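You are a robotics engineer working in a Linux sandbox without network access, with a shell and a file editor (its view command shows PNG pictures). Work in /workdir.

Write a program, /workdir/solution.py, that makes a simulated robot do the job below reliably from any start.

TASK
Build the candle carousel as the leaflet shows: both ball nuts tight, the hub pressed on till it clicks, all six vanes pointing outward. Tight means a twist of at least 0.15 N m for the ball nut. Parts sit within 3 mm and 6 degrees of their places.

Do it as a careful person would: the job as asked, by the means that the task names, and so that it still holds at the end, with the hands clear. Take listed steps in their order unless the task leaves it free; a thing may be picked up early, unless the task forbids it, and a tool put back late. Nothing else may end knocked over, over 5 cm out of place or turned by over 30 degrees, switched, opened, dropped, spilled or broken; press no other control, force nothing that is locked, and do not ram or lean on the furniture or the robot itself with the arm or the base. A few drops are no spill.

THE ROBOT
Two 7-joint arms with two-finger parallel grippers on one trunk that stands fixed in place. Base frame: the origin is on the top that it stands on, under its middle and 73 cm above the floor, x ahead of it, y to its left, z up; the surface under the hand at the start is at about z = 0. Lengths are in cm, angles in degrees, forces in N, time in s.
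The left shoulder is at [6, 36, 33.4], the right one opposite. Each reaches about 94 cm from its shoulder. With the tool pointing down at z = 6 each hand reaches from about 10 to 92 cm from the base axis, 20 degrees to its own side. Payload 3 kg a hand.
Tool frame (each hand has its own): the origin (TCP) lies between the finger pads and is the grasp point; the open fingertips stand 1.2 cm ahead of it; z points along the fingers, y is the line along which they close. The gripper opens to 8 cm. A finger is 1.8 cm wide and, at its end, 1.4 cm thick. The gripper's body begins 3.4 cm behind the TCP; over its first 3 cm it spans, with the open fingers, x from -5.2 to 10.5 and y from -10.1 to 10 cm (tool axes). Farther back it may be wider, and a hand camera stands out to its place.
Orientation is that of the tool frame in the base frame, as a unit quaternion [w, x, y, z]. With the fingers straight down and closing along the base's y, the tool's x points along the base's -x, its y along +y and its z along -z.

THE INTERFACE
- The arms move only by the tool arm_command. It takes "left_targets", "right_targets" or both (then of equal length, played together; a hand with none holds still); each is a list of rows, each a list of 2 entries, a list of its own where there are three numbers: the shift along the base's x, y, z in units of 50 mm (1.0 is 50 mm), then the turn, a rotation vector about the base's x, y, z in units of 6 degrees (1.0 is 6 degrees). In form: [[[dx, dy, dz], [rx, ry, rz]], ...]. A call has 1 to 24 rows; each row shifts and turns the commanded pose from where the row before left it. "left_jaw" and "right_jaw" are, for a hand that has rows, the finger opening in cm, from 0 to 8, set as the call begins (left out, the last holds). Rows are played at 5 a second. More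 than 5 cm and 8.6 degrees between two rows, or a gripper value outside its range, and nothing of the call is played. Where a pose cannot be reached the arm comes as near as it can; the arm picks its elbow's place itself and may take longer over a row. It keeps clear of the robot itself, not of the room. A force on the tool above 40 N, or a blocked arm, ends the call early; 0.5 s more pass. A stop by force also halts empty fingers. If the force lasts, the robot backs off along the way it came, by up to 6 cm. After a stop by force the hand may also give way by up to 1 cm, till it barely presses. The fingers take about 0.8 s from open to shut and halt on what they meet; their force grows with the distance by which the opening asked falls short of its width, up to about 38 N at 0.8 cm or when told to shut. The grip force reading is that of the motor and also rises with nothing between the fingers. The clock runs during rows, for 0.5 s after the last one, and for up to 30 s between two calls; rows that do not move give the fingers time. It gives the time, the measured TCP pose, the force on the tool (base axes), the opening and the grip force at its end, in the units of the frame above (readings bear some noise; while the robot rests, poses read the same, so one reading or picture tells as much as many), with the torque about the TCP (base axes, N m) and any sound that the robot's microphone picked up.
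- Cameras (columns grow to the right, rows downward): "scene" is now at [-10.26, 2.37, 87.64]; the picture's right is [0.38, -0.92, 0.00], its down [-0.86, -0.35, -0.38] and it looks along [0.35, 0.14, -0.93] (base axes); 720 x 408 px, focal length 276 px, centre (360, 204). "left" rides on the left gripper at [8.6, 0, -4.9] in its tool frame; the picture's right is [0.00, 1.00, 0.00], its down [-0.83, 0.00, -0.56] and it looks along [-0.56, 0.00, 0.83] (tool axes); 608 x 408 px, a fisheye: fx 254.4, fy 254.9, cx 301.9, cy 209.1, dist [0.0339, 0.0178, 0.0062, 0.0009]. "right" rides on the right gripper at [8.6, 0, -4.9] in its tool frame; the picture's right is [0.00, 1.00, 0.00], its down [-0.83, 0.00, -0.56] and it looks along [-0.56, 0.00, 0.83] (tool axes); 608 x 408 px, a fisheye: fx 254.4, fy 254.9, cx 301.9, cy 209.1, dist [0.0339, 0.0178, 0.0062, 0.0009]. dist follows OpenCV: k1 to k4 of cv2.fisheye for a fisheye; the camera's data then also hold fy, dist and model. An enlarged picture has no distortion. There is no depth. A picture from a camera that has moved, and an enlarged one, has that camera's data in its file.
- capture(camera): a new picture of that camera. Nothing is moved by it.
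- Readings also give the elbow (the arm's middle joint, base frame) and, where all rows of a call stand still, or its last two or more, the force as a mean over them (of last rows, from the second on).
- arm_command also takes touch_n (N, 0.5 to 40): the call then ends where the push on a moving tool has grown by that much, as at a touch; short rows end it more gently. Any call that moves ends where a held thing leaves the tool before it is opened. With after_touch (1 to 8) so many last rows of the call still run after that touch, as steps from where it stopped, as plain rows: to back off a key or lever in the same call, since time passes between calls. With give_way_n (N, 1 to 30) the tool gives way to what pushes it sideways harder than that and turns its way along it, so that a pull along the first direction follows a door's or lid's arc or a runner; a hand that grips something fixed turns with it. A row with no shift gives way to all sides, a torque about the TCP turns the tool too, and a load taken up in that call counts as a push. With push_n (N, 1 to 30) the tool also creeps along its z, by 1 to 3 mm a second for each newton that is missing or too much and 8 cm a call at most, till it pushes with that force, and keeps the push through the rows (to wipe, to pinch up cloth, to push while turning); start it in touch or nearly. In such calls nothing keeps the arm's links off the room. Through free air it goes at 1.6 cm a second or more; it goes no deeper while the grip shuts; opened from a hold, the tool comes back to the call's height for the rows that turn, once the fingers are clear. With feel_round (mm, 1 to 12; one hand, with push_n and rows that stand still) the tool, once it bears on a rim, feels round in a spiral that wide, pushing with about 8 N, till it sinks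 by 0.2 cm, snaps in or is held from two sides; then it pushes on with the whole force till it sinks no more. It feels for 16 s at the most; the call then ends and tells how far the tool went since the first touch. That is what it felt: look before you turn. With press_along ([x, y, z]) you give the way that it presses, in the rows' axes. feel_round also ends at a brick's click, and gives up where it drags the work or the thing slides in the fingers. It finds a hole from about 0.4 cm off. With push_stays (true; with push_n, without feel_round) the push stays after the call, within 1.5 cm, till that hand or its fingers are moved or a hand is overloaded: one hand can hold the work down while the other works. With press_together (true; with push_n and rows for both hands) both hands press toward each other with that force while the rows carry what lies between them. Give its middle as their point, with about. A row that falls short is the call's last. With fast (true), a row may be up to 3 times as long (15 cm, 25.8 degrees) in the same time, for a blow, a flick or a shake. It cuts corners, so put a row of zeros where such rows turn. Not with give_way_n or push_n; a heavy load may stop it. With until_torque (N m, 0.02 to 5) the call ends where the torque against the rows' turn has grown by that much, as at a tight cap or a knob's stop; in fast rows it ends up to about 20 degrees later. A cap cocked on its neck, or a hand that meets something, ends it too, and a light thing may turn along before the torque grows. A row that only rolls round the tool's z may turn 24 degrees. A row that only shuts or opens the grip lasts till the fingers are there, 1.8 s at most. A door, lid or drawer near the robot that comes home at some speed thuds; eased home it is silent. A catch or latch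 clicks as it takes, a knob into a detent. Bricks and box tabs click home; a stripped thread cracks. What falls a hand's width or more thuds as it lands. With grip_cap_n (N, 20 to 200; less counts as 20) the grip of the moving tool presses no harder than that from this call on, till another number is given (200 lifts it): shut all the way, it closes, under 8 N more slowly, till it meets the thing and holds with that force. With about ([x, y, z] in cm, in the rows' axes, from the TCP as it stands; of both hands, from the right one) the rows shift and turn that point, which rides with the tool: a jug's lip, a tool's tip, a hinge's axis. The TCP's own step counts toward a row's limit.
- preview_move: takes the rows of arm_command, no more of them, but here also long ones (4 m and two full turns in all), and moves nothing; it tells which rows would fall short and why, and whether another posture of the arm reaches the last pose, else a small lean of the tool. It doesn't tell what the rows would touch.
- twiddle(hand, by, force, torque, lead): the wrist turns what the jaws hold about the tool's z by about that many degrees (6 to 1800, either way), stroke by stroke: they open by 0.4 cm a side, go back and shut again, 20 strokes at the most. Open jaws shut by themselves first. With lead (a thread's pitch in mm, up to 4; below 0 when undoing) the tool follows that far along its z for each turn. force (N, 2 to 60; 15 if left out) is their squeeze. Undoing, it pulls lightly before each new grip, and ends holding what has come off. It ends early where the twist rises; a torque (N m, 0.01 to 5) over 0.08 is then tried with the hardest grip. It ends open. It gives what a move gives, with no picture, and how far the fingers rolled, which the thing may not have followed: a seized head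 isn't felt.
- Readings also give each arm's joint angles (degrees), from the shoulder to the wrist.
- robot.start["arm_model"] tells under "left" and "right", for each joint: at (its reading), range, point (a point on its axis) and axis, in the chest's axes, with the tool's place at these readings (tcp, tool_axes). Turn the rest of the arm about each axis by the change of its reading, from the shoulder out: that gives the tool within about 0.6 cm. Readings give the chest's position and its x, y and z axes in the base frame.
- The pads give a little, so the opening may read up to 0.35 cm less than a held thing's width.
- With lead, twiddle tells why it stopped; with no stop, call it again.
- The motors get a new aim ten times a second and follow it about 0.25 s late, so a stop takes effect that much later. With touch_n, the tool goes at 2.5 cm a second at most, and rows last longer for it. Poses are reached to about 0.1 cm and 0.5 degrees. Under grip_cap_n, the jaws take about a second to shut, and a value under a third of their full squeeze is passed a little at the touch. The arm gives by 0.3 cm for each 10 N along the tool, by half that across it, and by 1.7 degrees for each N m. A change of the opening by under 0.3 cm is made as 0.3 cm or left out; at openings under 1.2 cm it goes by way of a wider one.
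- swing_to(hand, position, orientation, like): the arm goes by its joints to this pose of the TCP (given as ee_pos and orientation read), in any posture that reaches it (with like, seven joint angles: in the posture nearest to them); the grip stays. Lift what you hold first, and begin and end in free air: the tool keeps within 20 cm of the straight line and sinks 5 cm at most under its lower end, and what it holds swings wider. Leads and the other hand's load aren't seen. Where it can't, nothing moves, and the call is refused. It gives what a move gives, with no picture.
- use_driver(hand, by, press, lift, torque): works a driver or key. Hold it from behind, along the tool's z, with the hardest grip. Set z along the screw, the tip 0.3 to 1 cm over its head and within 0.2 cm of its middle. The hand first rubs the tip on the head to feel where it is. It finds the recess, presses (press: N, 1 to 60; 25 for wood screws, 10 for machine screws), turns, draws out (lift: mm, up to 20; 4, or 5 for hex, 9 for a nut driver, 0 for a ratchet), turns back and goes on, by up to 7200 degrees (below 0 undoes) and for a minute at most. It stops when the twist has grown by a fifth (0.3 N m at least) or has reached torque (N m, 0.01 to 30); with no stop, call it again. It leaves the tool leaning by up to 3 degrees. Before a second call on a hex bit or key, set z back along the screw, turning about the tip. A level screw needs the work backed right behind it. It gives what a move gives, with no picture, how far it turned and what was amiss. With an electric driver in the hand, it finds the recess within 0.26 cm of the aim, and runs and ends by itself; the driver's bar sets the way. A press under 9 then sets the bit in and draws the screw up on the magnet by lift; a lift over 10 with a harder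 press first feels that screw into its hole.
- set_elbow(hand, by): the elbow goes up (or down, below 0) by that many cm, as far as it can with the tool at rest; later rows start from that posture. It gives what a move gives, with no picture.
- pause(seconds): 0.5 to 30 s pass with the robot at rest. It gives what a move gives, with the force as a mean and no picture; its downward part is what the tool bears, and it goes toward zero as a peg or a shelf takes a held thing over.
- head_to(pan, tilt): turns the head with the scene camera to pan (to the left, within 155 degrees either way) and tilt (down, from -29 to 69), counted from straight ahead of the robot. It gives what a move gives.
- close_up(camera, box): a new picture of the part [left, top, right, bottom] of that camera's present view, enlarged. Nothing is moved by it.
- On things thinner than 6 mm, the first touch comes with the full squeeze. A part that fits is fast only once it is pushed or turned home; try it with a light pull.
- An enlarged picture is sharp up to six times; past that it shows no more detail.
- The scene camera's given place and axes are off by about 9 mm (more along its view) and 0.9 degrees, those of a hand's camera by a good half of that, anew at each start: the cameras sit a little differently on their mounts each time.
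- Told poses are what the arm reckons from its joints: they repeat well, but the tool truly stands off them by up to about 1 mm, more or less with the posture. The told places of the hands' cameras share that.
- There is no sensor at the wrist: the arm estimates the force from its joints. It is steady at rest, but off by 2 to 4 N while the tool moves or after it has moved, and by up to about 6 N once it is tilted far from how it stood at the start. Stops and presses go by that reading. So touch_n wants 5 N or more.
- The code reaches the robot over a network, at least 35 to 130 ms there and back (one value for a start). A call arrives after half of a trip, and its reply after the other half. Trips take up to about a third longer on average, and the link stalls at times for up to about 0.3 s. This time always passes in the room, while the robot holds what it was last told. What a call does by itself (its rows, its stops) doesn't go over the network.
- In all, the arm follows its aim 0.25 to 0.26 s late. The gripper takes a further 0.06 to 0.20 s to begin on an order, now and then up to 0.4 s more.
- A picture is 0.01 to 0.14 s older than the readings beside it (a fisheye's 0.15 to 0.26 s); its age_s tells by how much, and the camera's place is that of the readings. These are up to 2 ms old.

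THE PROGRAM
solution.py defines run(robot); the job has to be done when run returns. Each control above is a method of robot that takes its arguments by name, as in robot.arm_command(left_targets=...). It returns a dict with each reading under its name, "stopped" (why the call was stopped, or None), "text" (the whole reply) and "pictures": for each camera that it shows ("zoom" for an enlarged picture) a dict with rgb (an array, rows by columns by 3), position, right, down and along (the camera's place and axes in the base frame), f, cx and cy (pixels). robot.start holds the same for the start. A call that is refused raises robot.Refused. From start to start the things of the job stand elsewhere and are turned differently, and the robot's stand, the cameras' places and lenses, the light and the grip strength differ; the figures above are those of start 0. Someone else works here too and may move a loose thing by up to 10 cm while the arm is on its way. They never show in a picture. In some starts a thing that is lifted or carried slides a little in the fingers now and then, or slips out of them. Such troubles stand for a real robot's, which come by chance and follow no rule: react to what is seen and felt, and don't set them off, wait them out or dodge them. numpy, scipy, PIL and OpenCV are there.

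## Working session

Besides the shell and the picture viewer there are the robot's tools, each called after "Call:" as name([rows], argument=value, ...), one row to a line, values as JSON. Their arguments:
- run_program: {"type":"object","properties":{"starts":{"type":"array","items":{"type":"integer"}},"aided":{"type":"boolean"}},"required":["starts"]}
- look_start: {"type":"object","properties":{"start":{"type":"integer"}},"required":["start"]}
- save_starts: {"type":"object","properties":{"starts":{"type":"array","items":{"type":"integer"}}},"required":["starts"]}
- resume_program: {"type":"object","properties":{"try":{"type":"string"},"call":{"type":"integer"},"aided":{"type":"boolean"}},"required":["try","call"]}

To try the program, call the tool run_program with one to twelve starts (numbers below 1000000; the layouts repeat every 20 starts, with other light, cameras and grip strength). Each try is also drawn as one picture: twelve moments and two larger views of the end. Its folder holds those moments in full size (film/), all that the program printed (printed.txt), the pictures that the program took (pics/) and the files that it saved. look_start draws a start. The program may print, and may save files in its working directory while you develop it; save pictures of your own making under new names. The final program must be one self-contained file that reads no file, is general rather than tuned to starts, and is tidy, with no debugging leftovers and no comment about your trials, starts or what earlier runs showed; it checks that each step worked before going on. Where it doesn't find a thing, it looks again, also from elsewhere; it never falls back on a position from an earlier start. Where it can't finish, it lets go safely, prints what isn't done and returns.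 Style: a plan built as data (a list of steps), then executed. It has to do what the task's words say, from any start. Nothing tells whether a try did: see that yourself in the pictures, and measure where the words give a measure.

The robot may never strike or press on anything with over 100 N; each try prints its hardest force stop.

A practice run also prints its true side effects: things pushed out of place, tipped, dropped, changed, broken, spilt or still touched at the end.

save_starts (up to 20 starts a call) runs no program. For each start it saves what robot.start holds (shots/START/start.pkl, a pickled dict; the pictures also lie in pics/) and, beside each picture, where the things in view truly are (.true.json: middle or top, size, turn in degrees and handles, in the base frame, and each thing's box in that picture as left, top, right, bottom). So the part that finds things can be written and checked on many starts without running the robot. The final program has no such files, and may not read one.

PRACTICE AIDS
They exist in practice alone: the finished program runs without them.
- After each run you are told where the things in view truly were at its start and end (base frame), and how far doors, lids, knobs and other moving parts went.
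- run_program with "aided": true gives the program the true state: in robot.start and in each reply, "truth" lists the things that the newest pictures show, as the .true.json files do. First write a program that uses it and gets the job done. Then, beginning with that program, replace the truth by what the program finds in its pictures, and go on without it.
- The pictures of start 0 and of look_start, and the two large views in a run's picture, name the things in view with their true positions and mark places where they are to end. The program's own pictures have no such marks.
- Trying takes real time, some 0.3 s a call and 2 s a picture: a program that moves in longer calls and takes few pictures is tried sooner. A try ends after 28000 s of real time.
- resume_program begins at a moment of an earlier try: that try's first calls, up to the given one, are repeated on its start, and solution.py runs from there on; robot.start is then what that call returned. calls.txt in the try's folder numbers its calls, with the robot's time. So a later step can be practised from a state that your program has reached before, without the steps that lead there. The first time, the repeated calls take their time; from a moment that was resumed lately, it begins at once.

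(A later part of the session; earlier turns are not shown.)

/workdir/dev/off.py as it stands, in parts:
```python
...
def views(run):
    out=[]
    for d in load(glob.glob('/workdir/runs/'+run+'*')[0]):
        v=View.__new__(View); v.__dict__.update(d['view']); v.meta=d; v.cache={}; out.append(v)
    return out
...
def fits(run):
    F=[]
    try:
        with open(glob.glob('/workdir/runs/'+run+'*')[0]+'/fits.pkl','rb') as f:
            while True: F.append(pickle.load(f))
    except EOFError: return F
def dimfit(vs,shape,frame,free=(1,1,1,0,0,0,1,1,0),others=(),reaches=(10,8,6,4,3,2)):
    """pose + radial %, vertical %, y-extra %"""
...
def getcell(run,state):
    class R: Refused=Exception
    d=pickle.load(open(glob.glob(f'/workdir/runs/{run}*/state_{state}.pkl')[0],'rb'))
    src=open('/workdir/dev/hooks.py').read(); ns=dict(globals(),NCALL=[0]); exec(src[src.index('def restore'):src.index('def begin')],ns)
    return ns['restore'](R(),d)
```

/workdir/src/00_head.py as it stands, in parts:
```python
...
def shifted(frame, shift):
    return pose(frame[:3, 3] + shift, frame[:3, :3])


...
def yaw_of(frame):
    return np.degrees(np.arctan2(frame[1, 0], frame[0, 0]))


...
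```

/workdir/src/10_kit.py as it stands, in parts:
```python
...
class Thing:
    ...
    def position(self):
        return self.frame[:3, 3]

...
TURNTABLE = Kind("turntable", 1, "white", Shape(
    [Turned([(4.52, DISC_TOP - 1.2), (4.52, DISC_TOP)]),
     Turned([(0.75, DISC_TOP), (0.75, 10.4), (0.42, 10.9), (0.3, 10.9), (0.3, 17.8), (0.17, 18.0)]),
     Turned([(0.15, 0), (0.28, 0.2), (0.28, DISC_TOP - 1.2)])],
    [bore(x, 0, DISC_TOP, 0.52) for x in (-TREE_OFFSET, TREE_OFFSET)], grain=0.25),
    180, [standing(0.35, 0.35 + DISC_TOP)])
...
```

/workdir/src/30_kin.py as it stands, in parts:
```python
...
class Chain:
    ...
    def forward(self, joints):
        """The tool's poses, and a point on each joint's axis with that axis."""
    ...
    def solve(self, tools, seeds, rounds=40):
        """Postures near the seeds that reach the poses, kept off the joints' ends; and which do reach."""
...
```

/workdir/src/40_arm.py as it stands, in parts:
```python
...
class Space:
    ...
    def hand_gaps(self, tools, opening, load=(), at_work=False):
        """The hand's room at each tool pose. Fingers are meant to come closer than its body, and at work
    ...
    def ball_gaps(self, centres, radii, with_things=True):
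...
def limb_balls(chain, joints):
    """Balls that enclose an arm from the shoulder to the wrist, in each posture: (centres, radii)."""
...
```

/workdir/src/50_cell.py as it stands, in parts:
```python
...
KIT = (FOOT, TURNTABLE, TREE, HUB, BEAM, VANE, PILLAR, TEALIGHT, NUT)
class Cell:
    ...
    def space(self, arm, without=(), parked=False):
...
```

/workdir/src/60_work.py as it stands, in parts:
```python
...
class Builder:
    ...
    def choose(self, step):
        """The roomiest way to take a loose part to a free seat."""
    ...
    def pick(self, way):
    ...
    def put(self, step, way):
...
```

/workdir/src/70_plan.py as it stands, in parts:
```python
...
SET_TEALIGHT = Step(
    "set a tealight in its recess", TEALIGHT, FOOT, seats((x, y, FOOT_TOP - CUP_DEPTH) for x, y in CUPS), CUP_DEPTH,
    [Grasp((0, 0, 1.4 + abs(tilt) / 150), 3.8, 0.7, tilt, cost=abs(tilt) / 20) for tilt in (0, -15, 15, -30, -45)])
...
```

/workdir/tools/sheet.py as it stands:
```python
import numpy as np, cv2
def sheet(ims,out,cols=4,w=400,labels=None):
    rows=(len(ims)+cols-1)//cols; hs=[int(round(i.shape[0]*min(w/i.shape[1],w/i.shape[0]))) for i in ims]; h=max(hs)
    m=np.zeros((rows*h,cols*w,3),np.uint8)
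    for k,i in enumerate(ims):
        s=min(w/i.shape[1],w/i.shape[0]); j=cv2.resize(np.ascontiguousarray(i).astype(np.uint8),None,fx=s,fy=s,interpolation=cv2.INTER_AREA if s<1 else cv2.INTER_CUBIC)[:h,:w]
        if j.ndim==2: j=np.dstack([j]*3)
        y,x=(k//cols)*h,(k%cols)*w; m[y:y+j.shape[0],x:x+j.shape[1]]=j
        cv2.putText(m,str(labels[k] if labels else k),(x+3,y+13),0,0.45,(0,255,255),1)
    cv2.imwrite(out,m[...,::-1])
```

```bash
cd /workdir; cat dev/hooks.py dev/e9.py dev/off.py tools/b.sh tools/l.sh tools/ov.py tools/sh.py; ls runs | tail -30; ls runs/015_start3 | head -30
```

```text
# ======== development hooks
import pickle, time, traceback, base64, zlib
np.set_printoptions(precision=2,suppress=True,linewidth=170)
LOGF=open('log.txt','w'); NCALL=[0]; NVIEW=[0]; T0=time.time()
def say(*a): print(*[round(float(x),2) if isinstance(x,(float,np.floating)) else x for x in a],file=LOGF,flush=True)
def dump(d):
    with open('shots.pkl','ab') as f: pickle.dump(d,f)
def keep(view,tag,**kw):
    d=dict(view.__dict__); d['cache']={}; d['rgb']=cv2.imencode('.png',view.rgb)[1]
    dump(dict(tag=tag,view=d,**kw))
STD=('left_','right_','t:','chest','head pan','left joints','right joints')
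def extra(r): return [l[:170] for l in r['text'].split('\n') if l and not l.startswith(STD)]
def st(a,tag=''):
    r=a.cell.reading; h=a.side
    say(tag,'t',r['t'],a.tool[:3,3],'F',a.force,'T',r[h+'_wrist_torque'],'gap',a.gap,r[h+'_grip_force'],extra(r))
class Proxy:
    def __init__(s,r): s.r=r; s.start=r.start; s.Refused=r.Refused
    def __getattr__(s,name):
        f=getattr(s.r,name)
        def g(**k):
            try: r=f(**k)
            except s.Refused as e: say('  REFUSED',name,str(e)[:200]); raise
            NCALL[0]+=1
            h=k.get('hand') or ('left' if 'left_targets' in k else 'right' if 'right_targets' in k else None)
            if name=='preview_move':
                if 'fall short' in r['text']: say('  #%d preview'%NCALL[0],r['text'][:300])
            elif h:
                o={a:b for a,b in k.items() if a not in('hand','left_targets','right_targets','position','orientation','like')}
                say('  #%d'%NCALL[0],name[:5],h[0],len(k.get(h+'_targets',[])),o or '','t',r['t'],np.array(r[h+'_ee_pos']),'F',np.array(r[h+'_wrist_force']).round(1),'g',r[h+'_finger_gap'],(r['stopped'] or '')[8:80],[l for l in extra(r) if 'ound' in l or 'lick' in l or name in('twiddle',)] or '')
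            return r
        return g
_look=Arm.look
def look(s,points=None):
    v=_look(s,points); v.id=NVIEW[0]; NVIEW[0]+=1; keep(v,'v',side=s.side,tool=s.tool,gap=s.gap,call=NCALL[0]); return v
Arm.look=look
_fit=fit; QUIET=[True]; FITS=[]
def fit(views,shape,frame,freedom,others=()):
    s=_fit(views,shape,frame,freedom,others)
    if not QUIET[0]:
        name=[k.name for k in (*KIT,LEAFLET) if k.shape is shape]; name=name[0] if name else '?'
        say('  fit',name,[v.id for v in views],'m',s.match,s.frame[:3,3],'d',s.frame[:3,3]-frame[:3,3],turn_vector(s.frame[:3,:3]@frame[:3,:3].T).round(1),'lean',lean_of(s.frame))
        with open('fits.pkl','ab') as f: pickle.dump(dict(name=name,ids=[v.id for v in views],start=frame,frame=s.frame,match=s.match,freedom=dict(freedom.__dict__),others=[(o.kind.name,o.frame) for o in others]),f)
    return s
_find=Survey.find
def find(s,*a,**k):
    q=QUIET[0]; QUIET[0]=True; r=_find(s,*a,**k); QUIET[0]=q
    say('  found',[(t.kind.name,*t.position.round(1).tolist(),round(yaw_of(t.frame)),round(lean_of(t.frame))) for t in r]); return r
Survey.find=find
_choose=Builder.choose
def choose(s,*a,**k):
    t=time.process_time(); w=_choose(s,*a,**k)
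    ty=lambda T: round(np.degrees(np.arctan2(-T[0,1],T[1,1])))
    say('WAY',w.thing.kind.name,w.thing.position,w.arm.side,'tilt',w.grasp.tilt,'yaws',ty(w.pick.tool),ty(w.put.tool),'cost',w.cost,w.pick.cost,w.put.cost,w.pick.joints.round(),w.put.joints.round(),'cpu',time.process_time()-t); return w
Builder.choose=choose
def save_state(cell,tag):
    s={k:v for k,v in cell.robot.start.items() if k!='pictures'}
    s['pictures']={a.side:{**a.lens,'rgb':a.lens['rgb'].shape} for a in cell.arms}
    d=dict(start=s,ncall=NCALL[0],reading={k:v for k,v in cell.reading.items() if k not in('pictures','arm_model')},
        things=[(t.kind.name,t.frame,cell.things.index(t.carrier) if t.carrier else None) for t in cell.things],stands=cell.stands,
        arms=[(a.mounting,cell.things.index(a.held) if a.held else None,a.grip) for a in cell.arms])
    pickle.dump(d,open(f'state_{tag}.pkl','wb')); say('STATE',tag,'call',NCALL[0],'real',round(time.time()-T0))
def restore(robot,d):
    s=d['start']
    for p in s['pictures'].values():
        if isinstance(p['rgb'],tuple): p['rgb']=np.zeros(p['rgb'],np.uint8)
    robot.start=s; cell=Cell(robot); cell.reading=d['reading']; NCALL[0]=d['ncall']
    K={k.name:k for k in (*KIT,LEAFLET)}
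    cell.things=[Thing(K[n],f) for n,f,c in d['things']]
    for t,(n,f,c) in zip(cell.things,d['things']): t.carrier=None if c is None else cell.things[c]
    cell.stands=d['stands']; cell.floor=0.0
    for a,(m,h,g) in zip(cell.arms,d['arms']): a.mounting=m; a.held=None if h is None else cell.things[h]; a.grip=g
    return cell
def begin(robot):
    robot=Proxy(robot)
    if 'STATE' in globals(): cell=restore(robot,pickle.loads(zlib.decompress(base64.b64decode(STATE))))
    else:
        cell=Cell(robot); cell.take_stock(); save_state(cell,0)
    QUIET[0]=False
    return cell

def run(robot):
    cell=begin(robot); b=Builder(cell)
    done=sum(t.carrier is not None for t in cell.things)
    try:
        for k,step in list(enumerate(PLAN))[done:UPTO]:
            b.carry_out(step); save_state(cell,k+1)
    except Exception as e:
        say(traceback.format_exc()); print('FAILED',e)
UPTO=9
import sys,glob,json,pickle,time
sys.path.insert(0,'/workdir/tools')
from sh import load
from sheet import sheet
for f in sorted(glob.glob('/workdir/src/*.py')): exec(compile(open(f).read(),f,'exec'))
np.set_printoptions(precision=2,suppress=True,linewidth=170)
def views(run):
    out=[]
    for d in load(glob.glob('/workdir/runs/'+run+'*')[0]):
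        v=View.__new__(View); v.__dict__.update(d['view']); v.meta=d; v.cache={}; out.append(v)
    return out
def truth(n):
    f=glob.glob(f'/workdir/shots/{n%20}/**/*scene.true.json',recursive=True)[0]
    return json.load(open(f))
def draw(view,shape,frame,img=None,col=(0,255,0),k=1,others=()):
    if img is None: img=cv2.resize(view.rgb,None,fx=k,fy=k,interpolation=cv2.INTER_CUBIC)
    p,_=outline(view,shape,frame,others)
    for u,v in (view.project(place(frame,p))+0.5)*k-0.5:
        if 0<=int(round(v))<img.shape[0] and 0<=int(round(u))<img.shape[1]: img[int(round(v)),int(round(u))]=col
    return img
def cal11(n,tags=('wide',)):
    CAL=pickle.load(open('/tmp/cal11.pkl','rb')); V=[v for v in views(f'011_start{n}') if v.meta['tag'] in tags]
    for v in V:
        v.camera=v.told@CAL[n,v.meta['side']][0]
        if v.dist is not None: v.grey=table_grey(v)
    return V
def flat_rgb(v,z,xs=(0,72),ys=(-58,64),g=0.2):
    P=np.stack(np.meshgrid(np.arange(xs[1],xs[0],-g),np.arange(ys[1],ys[0],-g),[z],indexing='ij'),-1)[:,:,0]
    return v.sample(v.rgb,v.project(P))*v.shows(P)[...,None]
def ray(v,px):
    d=(np.array(px,float)-v.centre)/v.focal; r=norm(d)
    if v.dist is not None:
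        th=r
        for _ in range(20): th=r/np.polyval([*v.dist[::-1],1],th**2)
        loc=np.r_[d/r*np.sin(th),np.cos(th)]
    else: loc=unit(np.r_[d,1])
    return v.camera[:3,:3]@loc
def onz(v,px,z=0):
    d=ray(v,px); return v.eye+d*(z-v.eye[2])/d[2]
def tri(*obs):
    A=np.zeros((3,3));b=np.zeros(3)
    for v,px in obs:
        d=ray(v,px);M=np.eye(3)-np.outer(d,d);A+=M;b+=M@v.eye
    return np.linalg.solve(A,b)
def fits(run):
    F=[]
    try:
        with open(glob.glob('/workdir/runs/'+run+'*')[0]+'/fits.pkl','rb') as f:
            while True: F.append(pickle.load(f))
    except EOFError: return F
def dimfit(vs,shape,frame,free=(1,1,1,0,0,0,1,1,0),others=(),reaches=(10,8,6,4,3,2)):
    """pose + radial %, vertical %, y-extra %"""
    from scipy.optimize import least_squares
    free=np.array(free,bool); x=np.zeros(9)
    def W(x,p): return place(pose(frame[:3,3]+x[:3],turn(x[3:6])@frame[:3,:3]),p*(1+np.array([x[6],x[6]+x[8],x[7]])/100))
    for reach in reaches:
        fd=[]
        for v in vs:
            p,t=outline(v,shape,pose(frame[:3,3]+x[:3],turn(x[3:6])@frame[:3,:3]),others)
            if len(p)>5: fd.append((v,p,*nearest_edges(v,W(x,p),t@frame[:3,:3].T,reach if v.dist is None else min(reach,3))))
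        def res(z):
            y=x.copy(); y[free]=z
            return np.concatenate([np.sum((v.project(W(y,p))-px)*n,1)*np.sqrt(w) for v,p,px,n,w in fd])
        r=least_squares(res,x[free],loss='cauchy',f_scale=reach/5); x[free]=r.x
    return frame[:3,3]+x[:3],x[3:6],x[6:],np.median(abs(r.fun))
def getcell(run,state):
    class R: Refused=Exception
    d=pickle.load(open(glob.glob(f'/workdir/runs/{run}*/state_{state}.pkl')[0],'rb'))
    src=open('/workdir/dev/hooks.py').read(); ns=dict(globals(),NCALL=[0]); exec(src[src.index('def restore'):src.index('def begin')],ns)
    return ns['restore'](R(),d)
#!/bin/bash
# usage: b.sh experiment.py [run state]
cd /workdir; cat src/*.py dev/hooks.py $1 > solution.py
if [ -n "$2" ]; then python3 - "$2" "$3" <<'PY'
import sys,glob,base64,zlib,pickle
f=glob.glob(f'/workdir/runs/{sys.argv[1]}*/state_{sys.argv[2]}.pkl')[0]; b=open(f,'rb').read()
open('/workdir/solution.py','a').write(f"\nSTATE={base64.b64encode(zlib.compress(b))!r}\n"); print(f,'call',pickle.loads(b)['ncall'])
PY
fi
python3 -m py_compile solution.py; date
#!/bin/bash
# brief log: l.sh run [pattern]
cat /workdir/runs/$1*/log.txt | grep -v '^    ' | grep -v -e ' swing ' -e '^  File' | sed 's/  */ /g; s/\[ /[/g; s/arm_c //; s/00000000[0-9]*//g; s/99999999[0-9]*/9/g' | cut -c1-${2:-170}
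# overlay fits: ov.py run cols width [view ids]
exec(open('/workdir/dev/off.py').read())
run=sorted(glob.glob('/workdir/runs/'+sys.argv[1]+'*'))[0]; V=views(run.split('/')[-1]); cols=int(sys.argv[2]); w=int(sys.argv[3])
K={k.name:k for k in (*KIT,LEAFLET)}
F=[]
try:
    with open(run+'/fits.pkl','rb') as f:
        while True: F.append(pickle.load(f))
except (EOFError,FileNotFoundError): pass
ids=eval(sys.argv[4]) if len(sys.argv)>4 else sorted({f['ids'][0] for f in F})
ims=[]
for i in ids:
    v=V[i]; img=v.rgb.copy()
    for f in F:
        if f['ids'][0]==i and f['name'] in K: img=draw(v,K[f['name']].shape,f['frame'],img,(255,0,255) if f['match']>0.3 else (255,0,0),1,[Thing(K[n],fr) for n,fr in f['others']])
    ims.append(img)
sheet(ims,'/tmp/a.png',cols,w,[str(i) for i in ids])
import sys,pickle,glob,os,cv2,numpy as np
sys.path.insert(0,'/workdir/tools')
from sheet import sheet
def load(run):
    out=[]
    with open(run+'/shots.pkl','rb') as f:
        while True:
            try: d=pickle.load(f)
            except EOFError: break
            d['view']['rgb']=cv2.imdecode(d['view']['rgb'],1); out.append(d)
    return out
if __name__=='__main__':
    run=glob.glob('/workdir/runs/'+sys.argv[1]+'*')
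    cols=int(sys.argv[2]); w=int(sys.argv[3])
    ims=[];lab=[]
    for r in sorted(run):
        s=load(r)
        idx=range(len(s)) if len(sys.argv)<5 else eval(sys.argv[4])
        for i in idx:
            if i<len(s): ims.append(s[i]['view']['rgb']); lab.append(f"{i} {s[i]['tag']}")
    sheet(ims,'/tmp/a.png',cols,w,lab)
002_start1
003_start1
004_start1
005_start1
006_start1
007_start1
008_start0
009_start0
010_start0
010_start1
010_start2
011_start1
011_start3
011_start4
011_start5
012_start3
013_start3
014_start3
015_start3
015_start4
calls.txt
film
film.png
fits.pkl
log.txt
pics
printed.txt
shots.pkl
solution.py
state_0.pkl
state_1.pkl
state_2.pkl
state_3.pkl
state_4.pkl
state_5.pkl
state_6.pkl
state_7.pkl
```

View /workdir/start0/pics/000_scene.png

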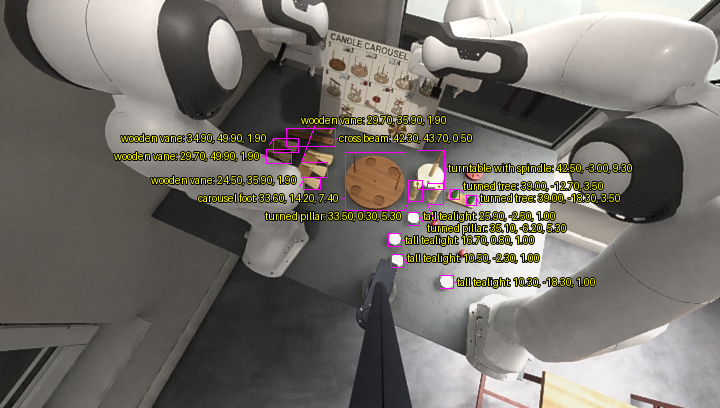

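```bash
cd /workdir; tools/l.sh 015_start3 | tail -50; cat start0/pics/000_scene.true.json 2>/dev/null | head -c 1500; ls shots/0/* | head
```

```text
 #285 r 2 {'right_jaw': 3.9} t 426.6 [23.09 -22.94 35.36] F [-0.8 0.9 -0.2] g 3.86 
 fit tree [70] m 0.26 [28.62 -48.46 0.38] d [0.14 -0.88 -0.01] [-0. 0. 0.] lean 0.02
 #291 r 7 t 433.4 [28.78 -47.45 22.04] F [-0.3 1.2 1.6] g 3.86 
 fit ball nut [71] m 0.99 [29.04 -22.85 -0.1 ] d [0. 0.04 -0.04] [0. -0. 0.] lean 0.01
 fit ball nut [71, 72] m 0.99 [33.37 -29.6 -0.11] d [0.02 0.08 -0.02] [0. -0. 0.] lean 0.01
 fit tealight [71] m 0.79 [22.08 -30.41 0.04] d [-0.06 -0.02 0. ] [0. 0. 0.] lean 0.03
 found [('tree', 29.0, -49.8, 0.4, 0, 0)]
WAY tree [28.99 -49.84 0.37] right tilt -55 yaws 30 -21 cost 2.88 1.3 0.93 [17. 13. -26. 152. -30. 65. -16.] [33. 33. 7. 117. 46. 70. 29.] cpu 1.93
 #298 r 2 {'right_jaw': 3.9} t 443.3 [27.92 -48.77 35.36] F [-0.6 1.9 0.6] g 3.86 
 fit tree [73] m 0.38 [29.03 -49.84 0.22] d [0.04 0. -0.15] [-0. -0. 0.] lean 0.05
 #304 r 1 t 449.1 [29.3 -49.76 9.08] F [-1.1 -0.4 1.1] g 3.86 
 #305 r 16 {'touch_n': 8} t 453.0 [29.23 -49.61 2.48] F [0. -1.3 1.6] g 3.86 
 fit tree [74, 73] m 0.25 [28.89 -49.83 0.21] d [-0.15 0.01 -0.01] [-0. -0. 0.] lean 0.07
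 #308 r 10 t 455.9 [29.19 -49.59 21.97] F [0.6 1.3 -0.4] g 3.86 
 fit ball nut [76, 75] m 0.93 [33.33 -29.67 -0.04] d [-0.02 0.01 0.05] [0. -0. 0.] lean 0.01
 fit tealight [76] m 0.95 [22.11 -30.39 0.07] d [-0.03 0. 0.04] [-0. -0. 0.] lean 0.06
 found [('tree', 29.1, -50.1, 0.4, 0, 0)]
WAY tree [29.06 -50.13 0.42] right tilt -55 yaws 30 -21 cost 2.77 1.19 0.93 [17. 13. -26. 152. -30. 65. -16.] [33. 33. 7. 117. 46. 70. 29.] cpu 1.84
 #315 r 2 {'right_jaw': 3.9} t 466.8 [23.01 -22.98 35.33] F [1.1 0.2 1.3] g 3.86 
 fit tree [77] m 0.37 [29.08 -49.88 0.4 ] d [0.02 0.25 -0.03] [-0. -0. 0.] lean 0.03
 #321 r 1 t 472.4 [29.3 -49.79 9.3 ] F [1. 0.2 0.5] g 3.86 
 #322 r 16 {'touch_n': 8} t 476.3 [29.33 -49.6 2.71] F [-2.2 0.8 -0.7] g 3.86 
 fit tree [78, 77] m 0.24 [28.88 -49.84 0.42] d [-0.2 0.04 0.02] [-0. -0. 0.] lean 0.04
 #325 r 10 t 479.2 [29.33 -49.57 22. ] F [-1.8 2.2 -1.2] g 3.86 
 fit ball nut [80, 79] m 0.93 [33.32 -29.65 -0.02] d [-0.03 0.03 0.07] [0. -0. 0.] lean 0.01
 fit tealight [80] m 0.95 [22.11 -30.38 0.06] d [-0.03 0.01 0.02] [-0. -0. -0.] lean 0.05
 found [('tree', 28.8, -49.2, 0.3, 0, 0)]
STATE 7 call 331 real 674
WAY pillar [33.61 -10.78 0.03] right tilt 0 yaws 150 144 cost 0.99 0.0 0.9 [44. -6. -1. 161. -0. 26. -107.] [54. -18. -0. 148. 0. 50. -90.] cpu 0.79
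 #332 r 2 {'right_jaw': 3.98} t 489.2 [23. -22.94 35.33] F [-0.2 -0.8 -0.1] g 3.86 
 fit pillar [81] m 0.74 [33.59 -10.78 -0.05] d [-0.02 0. -0.08] [0.1 0.1 0. ] lean 0.08
 #338 r 1 t 495.5 [33.68 -10.78 13.89] F [-1.8 1. 2.5] g 3.86 
 #339 r 10 {'touch_n': 8} t 498.1 [33.55 -10.77 10.33] F [-2.1 0.8 1.8] g 3.86 
 fit pillar [82, 81] m 0.75 [33.58 -10.76 -0.07] d [-0.02 0.01 -0.02] [0.1 0.1 0. ] lean 0.2
 #341 r 2 {'right_jaw': 0.0} t 499.6 [33.55 -10.77 10.34] F [-2.2 1.2 2.1] g 2.59 
 #342 r 5 t 501.3 [33.54 -10.72 13.88] F [-0.5 1.6 -1. ] g 2.59 
 fit pillar [83] m 0.75 [33.57 -10.73 3.48] d [0. -0.01 0.01] [-0.1 0. -0. ] lean 0.19
 fit pillar [84] m 0.72 [30.75 -2.43 16.63] d [0.02 0.02 -0.02] [0. -0.2 -0. ] lean 0.16
 fit foot [84] m 0.77 [31.57 5.41 -0.03] d [0.04 0.03 0.02] [0. 0. 0.4] lean 0.16
 #348 r 4 t 507.5 [30.73 -2.37 25.43] F [0.4 0.8 1.2] g 2.59 
 fit pillar [85] m 0.74 [30.71 -2.32 15.02] d [-0.03 0.01 0.01] [0.1 0.2 0. ] lean 0.5
 fit foot [85, 84] m 0.73 [31.55 5.39 0.02] d [-0.02 -0.02 0.05] [-0. 0. -0.2] lean 0.17
 #350 r 3 t 509.1 [30.73 -2.36 25.43] F [0.1 0.5 1.6] g 2.59 
 #351 r 3 t 510.4 [30.72 -2.36 25.43] F [-0.8 1.4 1.8] g 2.59 
 #352 r 3 t 511.6 [30.74 -2.33 25.34] F [-1.4 2.6 0.6] g 2.59 
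 #353 r 8 {'touch_n': 7} t 513.8 [30.76 -2.4 24.64] F [-1.3 1.6 1.5] g 2.59 
 #354 r 24 {'touch_n': 7} t 515.1 [30.77 -2.5 23.83] F [0. 1.9 2.7] g 2.59 in row 3 (right hand): the force on the tool changed by as much as was a 
Traceback (most recent call last):
<run_path>.Failed: the pillar stopped 11.4 cm short of its seat

shots/0/start.pkl

shots/0/pics:
000_left.json
000_left.png
000_left.true.json
000_right.json
000_right.png
000_right.true.json
000_scene.json
```

```bash
cd /workdir; tools/l.sh 015_start3 200 | grep -n -i -e 'jaw' | head -40; tools/l.sh 015_start3 200 | grep -A16 'WAY tree' | head -24; tools/l.sh 015_start4 220 | grep -B6 -A4 '#66 '
```

```text
15: #44 l 2 {'left_jaw': 5.19} t 65.2 [31.28 5.01 33.5 ] F [-0.9 0.6 -0.3] g 5.19 
23: #56 l 2 {'left_jaw': 0.0} t 78.2 [21.8 -10.09 2.08] F [-0.1 0.4 -0.2] g 3.67 
35: #69 l 2 {'left_jaw': 4.6} t 95.8 [38.27 9.09 3.27] F [0.5 -1.1 0.5] g 4.56 
40: #72 l 2 {'left_jaw': 5.19} t 99.3 [38.14 9.13 6.58] F [0.4 -0.6 -1.2] g 5.17 
48: #84 l 2 {'left_jaw': 0.0} t 114.6 [17.3 -22.51 2.06] F [0.1 -0.3 1.3] g 3.67 
59: #97 l 2 {'left_jaw': 4.6} t 131.3 [24.94 1.81 3.3 ] F [0.2 -0.3 0.2] g 4.56 
64: #100 l 2 {'left_jaw': 5.19} t 134.6 [24.92 1.83 6.75] F [0. 0.9 -0.4] g 5.17 
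69: #110 l 2 {'left_jaw': 0.0} t 147.3 [15.16 -13.69 1.94] F [0.1 -0.5 -0.9] g 3.65 
82: #125 l 2 {'left_jaw': 4.6} t 168.7 [37.27 0.32 3.26] F [1.1 0.1 1.2] g 4.65 
87: #131 r 2 {'right_jaw': 5.19} t 178.7 [39. -38.98 54.04] F [-0.9 1. 2.4] g 5.19 
96: #138 r 2 {'right_jaw': 5.19} t 194.9 [21.51 -31.63 35.41] F [-1.2 2.1 -1.3] g 5.19 
105: #145 r 2 {'right_jaw': 5.19} t 210.4 [21.57 -31.55 35.35] F [-1.1 0.1 0.8] g 5.19 
114: #152 r 2 {'right_jaw': 5.19} t 225.4 [21.58 -31.57 35.36] F [-2.5 1. 0.2] g 5.19 
124: #159 r 2 {'right_jaw': 3.0} t 240.2 [21.52 -31.56 35.31] F [-1. -0.3 -0.5] g 3.0 
130: #169 r 2 {'right_jaw': 0.0} t 254.1 [42.54 -12.94 16.7 ] F [-0.7 1.7 1.4] g 0.55 
143: #184 r 2 {'right_jaw': 1.4} t 273.6 [31.47 5.22 17.07] F [-3. -0.4 0.1] g 1.46 
148: #187 r 2 {'right_jaw': 3.9} t 278.3 [31.43 5.21 21.51] F [-2. 0.3 -0.6] g 3.85 
154: #198 r 2 {'right_jaw': 0.0} t 294.2 [39.15 -28.57 2.76] F [1.3 1.9 3.4] g 3.72 
198: #223 r 2 {'right_jaw': 3.9} t 342.6 [38.96 -39. 53.94] F [-1. 0.2 -0.4] g 3.86 
211: #239 r 2 {'right_jaw': 3.9} t 364.9 [38.35 -23.84 35.32] F [-1. 1.6 -0.5] g 3.86 
218: #251 r 2 {'right_jaw': 3.9} t 380.0 [28.36 -49.28 35.36] F [0.6 1.3 -0.8] g 3.86 
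229: #268 r 2 {'right_jaw': 3.9} t 403.3 [23.05 -22.94 35.33] F [-0.4 0. 0.6] g 3.86 
239: #285 r 2 {'right_jaw': 3.9} t 426.6 [23.09 -22.94 35.36] F [-0.8 0.9 -0.2] g 3.86 
247: #298 r 2 {'right_jaw': 3.9} t 443.3 [27.92 -48.77 35.36] F [-0.6 1.9 0.6] g 3.86 
257: #315 r 2 {'right_jaw': 3.9} t 466.8 [23.01 -22.98 35.33] F [1.1 0.2 1.3] g 3.86 
268: #332 r 2 {'right_jaw': 3.98} t 489.2 [23. -22.94 35.33] F [-0.2 -0.8 -0.1] g 3.86 
273: #341 r 2 {'right_jaw': 0.0} t 499.6 [33.55 -10.77 10.34] F [-2.2 1.2 2.1] g 2.59 
WAY tree [39. -28.15 0.37] right tilt -55 yaws -75 -21 cost 3.06 1.59 0.93 [-12. 13. 4. 150. 57. 62. 18.] [33. 33. 7. 117. 46. 70. 29.] cpu 1.44
 #187 r 2 {'right_jaw': 3.9} t 278.3 [31.43 5.21 21.51] F [-2. 0.3 -0.6] g 3.85 
 fit tree [48] m 0.58 [39.01 -28.24 0.39] d [0.01 -0.1 0.02] [0. 0. -0.] lean 0.02
 #194 r 1 t 287.7 [39.05 -28.57 9.29] F [-1.3 1.2 2.1] g 3.85 
 #195 r 16 {'touch_n': 8} t 291.5 [39.13 -28.58 2.64] F [-0.3 -0.3 3.4] g 3.85 
 fit tree [49, 48] m 0.62 [39. -28.25 0.44] d [-0.01 -0.01 0.05] [-0. -0.1 -0. ] lean 0.16
 #197 r 3 t 293.0 [39.13 -28.58 2.76] F [-0.8 0.5 3. ] g 3.85 
 #198 r 2 {'right_jaw': 0.0} t 294.2 [39.15 -28.57 2.76] F [1.3 1.9 3.4] g 3.72 
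 #200 r 10 t 296.9 [39.02 -28.54 21.99] F [-1.1 -0.2 0.3] g 2.37 
 fit tree [50, 51] m 0.58 [38.98 -22.79 0.3 ] d [-0.01 -0.19 -0.04] [0. -0. 0.] lean 0.05
 fit hub [51, 50] m 0.41 [48.94 -26.87 -0. ] d [0.25 -0.05 0.01] [-0. -0. 0.] lean 0.01
 fit pillar [50] m 0.81 [33.59 -10.81 0.01] d [-0.03 -0.03 -0.01] [0.1 0. -0. ] lean 0.03
 fit pillar [50, 51] m 0.75 [28.91 -15.87 -0.01] d [-0.03 -0.03 -0.01] [0. 0. 0.] lean 0.04
 fit ball nut [50, 51] m 0.99 [29.03 -22.95 -0.08] d [-0.01 -0.07 -0.02] [0. 0. 0.] lean 0.01
 fit ball nut [50, 51] m 0.98 [33.34 -29.72 -0.1 ] d [-0.01 -0.05 -0.01] [0. 0. 0.] lean 0.01
 fit tealight [50, 51] m 0.78 [22.14 -30.42 0.04] d [-0. -0.03 0. ] [0. 0. -0.] lean 0.02
 found []
--
WAY tree [38.99 -22.59 0.34] right tilt -55 yaws -45 -21 cost 3.0 1.56 0.93 [0. 19. 4. 139. 40. 70. 18.] [33. 33. 7. 117. 46. 70. 29.] cpu 1.33
 #223 r 2 {'right_jaw': 3.9} t 342.6 [38.96 -39. 53.94] F [-1. 0.2 -0.4] g 3.86 
 fit tree [56] m 0.61 [38.96 -22.63 0.35] d [-0.03 -0.03 0.01] [-0. 0. 0.] lean 0.03
 #229 r 1 t 348.2 [39.24 -22.91 9.21] F [-0.9 -0.7 2.5] g 3.86 
 #230 r 16 {'touch_n': 8} t 351.9 [39.21 -22.91 2.85] F [0.3 -0.1 2.5] g 3.86 in row 16 (right hand): the force on the tool changed by as much as was 
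 #232 r 10 t 354.6 [39.19 -22.93 21.95] F [-2. -0.5 2.4] g 3.86 
 #61 l 4 t 83.6 [36.34 8.21 4.41] F [-0.7 -0.8 -1.3] g 3.67 
 fit tealight [20] m 0.96 [36.4 8.24 2.28] d [-0.02 0. 0.06] [-0.2 -0.2 -0. ] lean 0.69
 fit foot [20, 19] m 0.88 [29.34 5.51 -0.22] d [0. -0. 0.] [0. -0.1 -0. ] lean 0.21
 #63 l 3 t 85.1 [36.35 8.18 4.2 ] F [-0.4 -0.8 -1.7] g 3.67 
 #64 l 8 {'touch_n': 7} t 87.3 [36.36 8.17 3.43] F [-0.2 -0.4 -1.3] g 3.67 
 #65 l 5 {'touch_n': 7} t 89.0 [36.36 8.18 3.24] F [-0.3 0. -0.3] g 3.67 in row 5 (left hand): the force on the tool changed by as much as was as 
 #66 l 2 {'left_jaw': 4.6} t 89.8 [36.36 8.18 3.23] F [-0.2 0.2 -0.1] g 4.64 in row 1 (left hand): the force on the tool passed its limit at 40 N (th 
 #67 l 5 t 91.5 [36.33 8.19 6.79] F [-1.3 0.7 -1.3] g 4.64 
 fit tealight [21] m 0.97 [36.39 8.2 1.12] d [-0.02 -0.03 0.01] [-0.1 0. -0. ] lean 0.34
STATE 1 call 68 real 131
WAY tealight [12.18 -18.43 0. ] left tilt 0 yaws -120 -74 cost 0.65 0.39 0.14 [84. 28. -0. 127. 0. 25. -36.] [64. 10. -0. 160. -1. 9. -9.] cpu 0.42
```

```bash
cd /workdir; tools/l.sh 015_start4 220 | tail -14; cat > /tmp/t.py <<'E'
exec(open('/workdir/dev/off.py').read())
cell=getcell('015_start4',1); b=Builder(cell)
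for t in cell.things: print(t.kind.name,t.position.round(1),round(yaw_of(t.frame)),end='; ')
print(); print(cell.left.chain.low,cell.left.chain.high)
w=b.choose(SET_TEALIGHT); arm=w.arm
print(w.thing.position,w.pick.joints,w.put.joints)
sp=cell.space(arm,[w.thing])
path=w.pick.joints+np.linspace(0,1,12)[:,None]*(w.put.joints-w.pick.joints)
T=arm.chain.forward(path)[0]
print(T[:,:3,3]); print(sp.hand_gaps(T,3.7)); print(sp.ball_gaps(*limb_balls(arm.chain,path)))
for h in range(0,40,4):
    j,ok=arm.chain.solve(np.array([shifted(w.pick.above,Z*h)]),w.pick.joints); print(h,ok,j.round(),sp.hand_gaps(arm.chain.forward(j)[0],3.7),sp.ball_gaps(*limb_balls(arm.chain,j)))
E
python3 /tmp/t.py
```

```text
 #69 l 2 {'left_jaw': 5.19} t 93.3 [36.33 8.2 6.78] F [-1.4 0.6 -1.3] g 5.26 
 fit tealight [22] m 0.7 [12.02 -18.66 -0.1 ] d [-0.16 -0.23 -0.1 ] [-0. 0. 0.] lean 0.01
 #75 l 1 t 99.9 [12.08 -18.66 5.5 ] F [-0.7 -0.8 -1.3] g 5.26 
 #76 l 10 {'touch_n': 8} t 102.5 [12.01 -18.64 2.04] F [0.3 0.4 -1.2] g 5.26 
 fit tealight [23, 22] m 0.78 [12.04 -18.66 -0.09] d [0.02 -0. 0.01] [-0.1 -0. 0. ] lean 0.11
 #78 l 3 t 103.9 [12.02 -18.63 1.96] F [-0.6 0.1 -0.4] g 5.26 
 #79 l 3 t 105.1 [11.99 -18.65 2.04] F [-1. 0. -0.9] g 5.26 
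 #80 l 3 t 106.3 [12.1 -18.73 1.98] F [0.1 0.4 -0.3] g 5.26 
 #81 l 2 {'left_jaw': 0.0} t 107.7 [12.09 -18.73 1.97] F [-0.1 0.5 -0.4] g 3.67 
 #82 l 5 t 109.3 [12.08 -18.7 5.47] F [1.2 0.3 -0.7] g 3.67 
 fit tealight [24] m 0.73 [12.17 -18.68 3.41] d [0.07 -0.01 0. ] [0.5 -1. 0. ] lean 1.09
Traceback (most recent call last):
<run_path>.Failed: there is no clear way for the arm

foot [29.3  5.5 -0.2] 76; leaflet [53.7 10.6  0.1] -1; turntable [ 42.6 -12.9   0.3] 0; tree [ 38.9 -22.6   0.4] 0; tree [ 38.9 -28.1   0.4] 0; hub [ 51.9 -23.9  -0. ] -7; beam [43.3 31.4  0.7] 74; vane [29.9 29.8  0.4] -90; vane [24.6 43.8  0.4] -89; vane [29.9 43.7  0.4] -90; vane [24.6 29.8  0.4] -90; vane [35.1 29.7  0.5] -90; vane [35.1 43.7  0.4] -91; pillar [ 31.9 -11.4   0. ] 0; pillar [ 29.6 -19.    0. ] 0; tealight [36.4  8.2  1.1] -14; tealight [10.3 -8.1  0. ] 0; tealight [ 12.2 -18.4   0. ] 0; tealight [ 24.2 -33.5  -0. ] 0; ball nut [ 26.5 -25.4  -0. ] 0; ball nut [ 43.7 -33.   -0.1] 0; 
[-164.  -99. -164.    6. -164.  -33. -209.] [164.  99. 164. 174. 164. 179. 119.]
[ 12.18 -18.43   0.  ] [ 83.52  27.92  -0.01 126.72   0.    25.36 -36.46] [ 64.06  10.16  -0.24 160.36  -0.91   9.39  -9.17]
[[ 12.18 -18.43   5.6 ]
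 [ 13.67 -16.75   5.62]
 [ 15.05 -15.     5.64]
 [ 16.32 -13.19   5.67]
 [ 17.48 -11.32   5.69]
 [ 18.52  -9.4    5.71]
 [ 19.45  -7.44   5.74]
 [ 20.26  -5.44   5.76]
 [ 20.94  -3.41   5.78]
 [ 21.5   -1.36   5.81]
 [ 21.94   0.7    5.83]
 [ 22.25   2.78   5.85]]
[ 2.86  3.    3.    2.9   2.7   2.    1.36  0.46 -1.66 -1.46  0.87  1.96]
[1.69 1.58 1.51 1.59 1.81 2.16 2.63 3.19 3.84 4.55 5.31 6.12]
0 [ True] [[ 84.  28.  -0. 127.   0.  25. -36.]] [2.86] [1.69]
4 [ True] [[ 84.  22.  -0. 128.   0.  30. -36.]] [2.86] [1.87]
8 [ True] [[ 84.  17.  -0. 128.   0.  35. -36.]] [2.86] [1.95]
12 [ True] [[ 84.  13.  -0. 127.   0.  40. -36.]] [2.86] [2.1]
16 [ True] [[ 84.   9.  -0. 126.   0.  45. -36.]] [2.86] [2.33]
20 [ True] [[ 84.   5.  -0. 124.   0.  51. -36.]] [2.86] [2.49]
24 [ True] [[ 84.   2.  -0. 121.   0.  56. -36.]] [2.86] [2.75]
28 [ True] [[ 84.  -0.  -0. 118.   0.  62. -36.]] [3.] [2.94]
32 [ True] [[ 84.  -2.  -0. 114.   0.  68. -36.]] [3.] [3.16]
36 [ True] [[ 84.  -3.  -0. 109.   0.  73. -36.]] [3.] [2.8]
```

```bash
cd /workdir; tools/l.sh 015_start3 200 | sed -n 122,147p; cat > /tmp/t.py <<'E'
exec(open('/workdir/dev/off.py').read())
V=views('015_start3'); F=fits('015_start3')
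tt=[f for f in F if f['name']=='turntable']
for f in tt:
    print(f['ids'],dimfit([V[i] for i in f['ids']],TURNTABLE.shape,f['frame'],free=(1,1,1,1,1,0,1,1,0)))
for n in ('tree','pillar'):
  K={k.name:k for k in KIT}[n]
  for f in [f for f in F if f['name']==n and len(f['ids'])>1][:2]:
    print(n,f['ids'],dimfit([V[i] for i in f['ids']],K.shape,f['frame']))
E
python3 /tmp/t.py
```

```text
STATE 4 call 158 real 345
WAY turntable [42.47 -12.95 0.36] right tilt 0.0 yaws -134 -141 cost 0.11 0.0 0.0 [33. -9. -0. 149. -0. 40. -193.] [58. 1. 1. 139. 0. 40. -161.] cpu 0.2
 #159 r 2 {'right_jaw': 3.0} t 240.2 [21.52 -31.56 35.31] F [-1. -0.3 -0.5] g 3.0 
 fit turntable [42] m 0.93 [42.51 -12.9 0.38] d [0.04 0.05 0.02] [-0.1 0.1 -0.4] lean 0.08
 #165 r 1 t 248.1 [42.47 -12.95 21.25] F [-1.8 0.7 0.1] g 3.0 
 #166 r 12 {'touch_n': 8} t 251.1 [42.6 -12.77 16.72] F [-1.1 0.9 2.2] g 3.0 
 fit turntable [43, 42] m 0.91 [42.53 -12.91 0.37] d [0.03 -0.01 -0.01] [-0. -0. -0.1] lean 0.08
 #168 r 3 t 252.7 [42.54 -12.94 16.7 ] F [-0.6 1.7 1.4] g 3.0 
 #169 r 2 {'right_jaw': 0.0} t 254.1 [42.54 -12.94 16.7 ] F [-0.7 1.7 1.4] g 0.55 
 #170 r 6 t 255.9 [42.52 -12.94 21.18] F [-0.3 -0.3 -2.1] g 0.55 
 fit turntable [44] m 0.92 [42.43 -12.91 4.78] d [-0.09 0. -0.07] [-0.2 0.4 -0.1] lean 0.54
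 fit turntable [45] m 0.84 [31.59 5.41 3.82] d [0.01 0.06 0.01] [0.1 0.1 -0.2] lean 0.32
 fit foot [45] m 0.8 [31.52 5.37 -0.06] d [-0.03 0.05 0.04] [0.1 -0. -0.2] lean 0.11
 #177 r 4 t 263.9 [31.46 5.21 18.74] F [-0.9 1.9 1.7] g 0.55 
 fit turntable [46] m 0.91 [31.46 5.37 2.36] d [-0.03 -0.03 -0. ] [-0.1 0. 0.1] lean 0.37
 fit foot [46, 45] m 0.82 [31.52 5.38 -0.05] d [0.01 0.02 0.02] [0. 0. 0.] lean 0.13
 #179 r 3 t 265.5 [31.44 5.19 18.63] F [-1.1 0.8 0.7] g 0.55 
 #180 r 3 t 266.7 [31.44 5.29 18.58] F [-1.5 0.3 0.4] g 0.55 
 #181 r 3 t 267.9 [31.47 5.2 18.55] F [-1.6 1.3 0.8] g 0.55 
 #182 r 8 {'touch_n': 7} t 270.2 [31.49 5.29 17.85] F [-2.5 0.8 0.6] g 0.55 
 #183 r 8 {'touch_n': 7} t 272.4 [31.45 5.25 17.08] F [-2.5 -0.7 -0.3] g 0.55 
 #184 r 2 {'right_jaw': 1.4} t 273.6 [31.47 5.22 17.07] F [-3. -0.4 0.1] g 1.46 
 #185 r 5 t 275.2 [31.44 5.21 21.52] F [-2.1 0.3 -0.6] g 1.46 
 fit turntable [47] m 0.87 [31.61 5.44 0.64] d [0.02 0.02 -0.05] [0.1 -0.1 0.4] lean 0.41
STATE 5 call 186 real 401
WAY tree [39. -28.15 0.37] right tilt -55 yaws -75 -21 cost 3.06 1.59 0.93 [-12. 13. 4. 150. 57. 62. 18.] [33. 33. 7. 117. 46. 70. 29.] cpu 1.44
[42] (array([ 41.11, -14.41,  -6.4 ]), array([ 0.31, -0.23,  0.  ]), array([22.49, 25.22,  0.  ]), np.float64(0.11945147141847069))
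[43, 42] (array([ 42.49, -12.95,   0.19]), array([ 0.46, -0.4 ,  0.  ]), array([ 1.27, -0.06,  0.  ]), np.float64(0.2820743147110014))Traceback (most recent call last):
  File "/tmp/t.py", line 5, in <module>
    print(f['ids'],dimfit([V[i] for i in f['ids']],TURNTABLE.shape,f['frame'],free=(1,1,1,1,1,0,1,1,0)))
                   ~~~~~~^^^^^^^^^^^^^^^^^^^^^^^^^^^^^^^^^^^^^^^^^^^^^^^^^^^^^^^^^^^^^^^^^^^^^^^^^^^^^^
  File "<string>", line 64, in dimfit
    return func(*args, **kwargs)
    vector_fun = VectorFunction(
        fun_wrapped,
    ...<6 lines>...
        workers=workers
    )
    self._update_fun()
    ~~~~~~~~~~~~~~~~^^
    self.f = self.fun_wrapped(xp_copy(self.x))
             ~~~~~~~~~~~~~~~~^^^^^^^^^^^^^^^^^
    return np.atleast_1d(self.fun(x))
                         ~~~~~~~~^^^
    return self.f(x, *self.args, **self.kwargs)
           ~~~~~~^^^^^^^^^^^^^^^^^^^^^^^^^^^^^^
  File "<string>", line 63, in res
ValueError: need at least one array to concatenate
```

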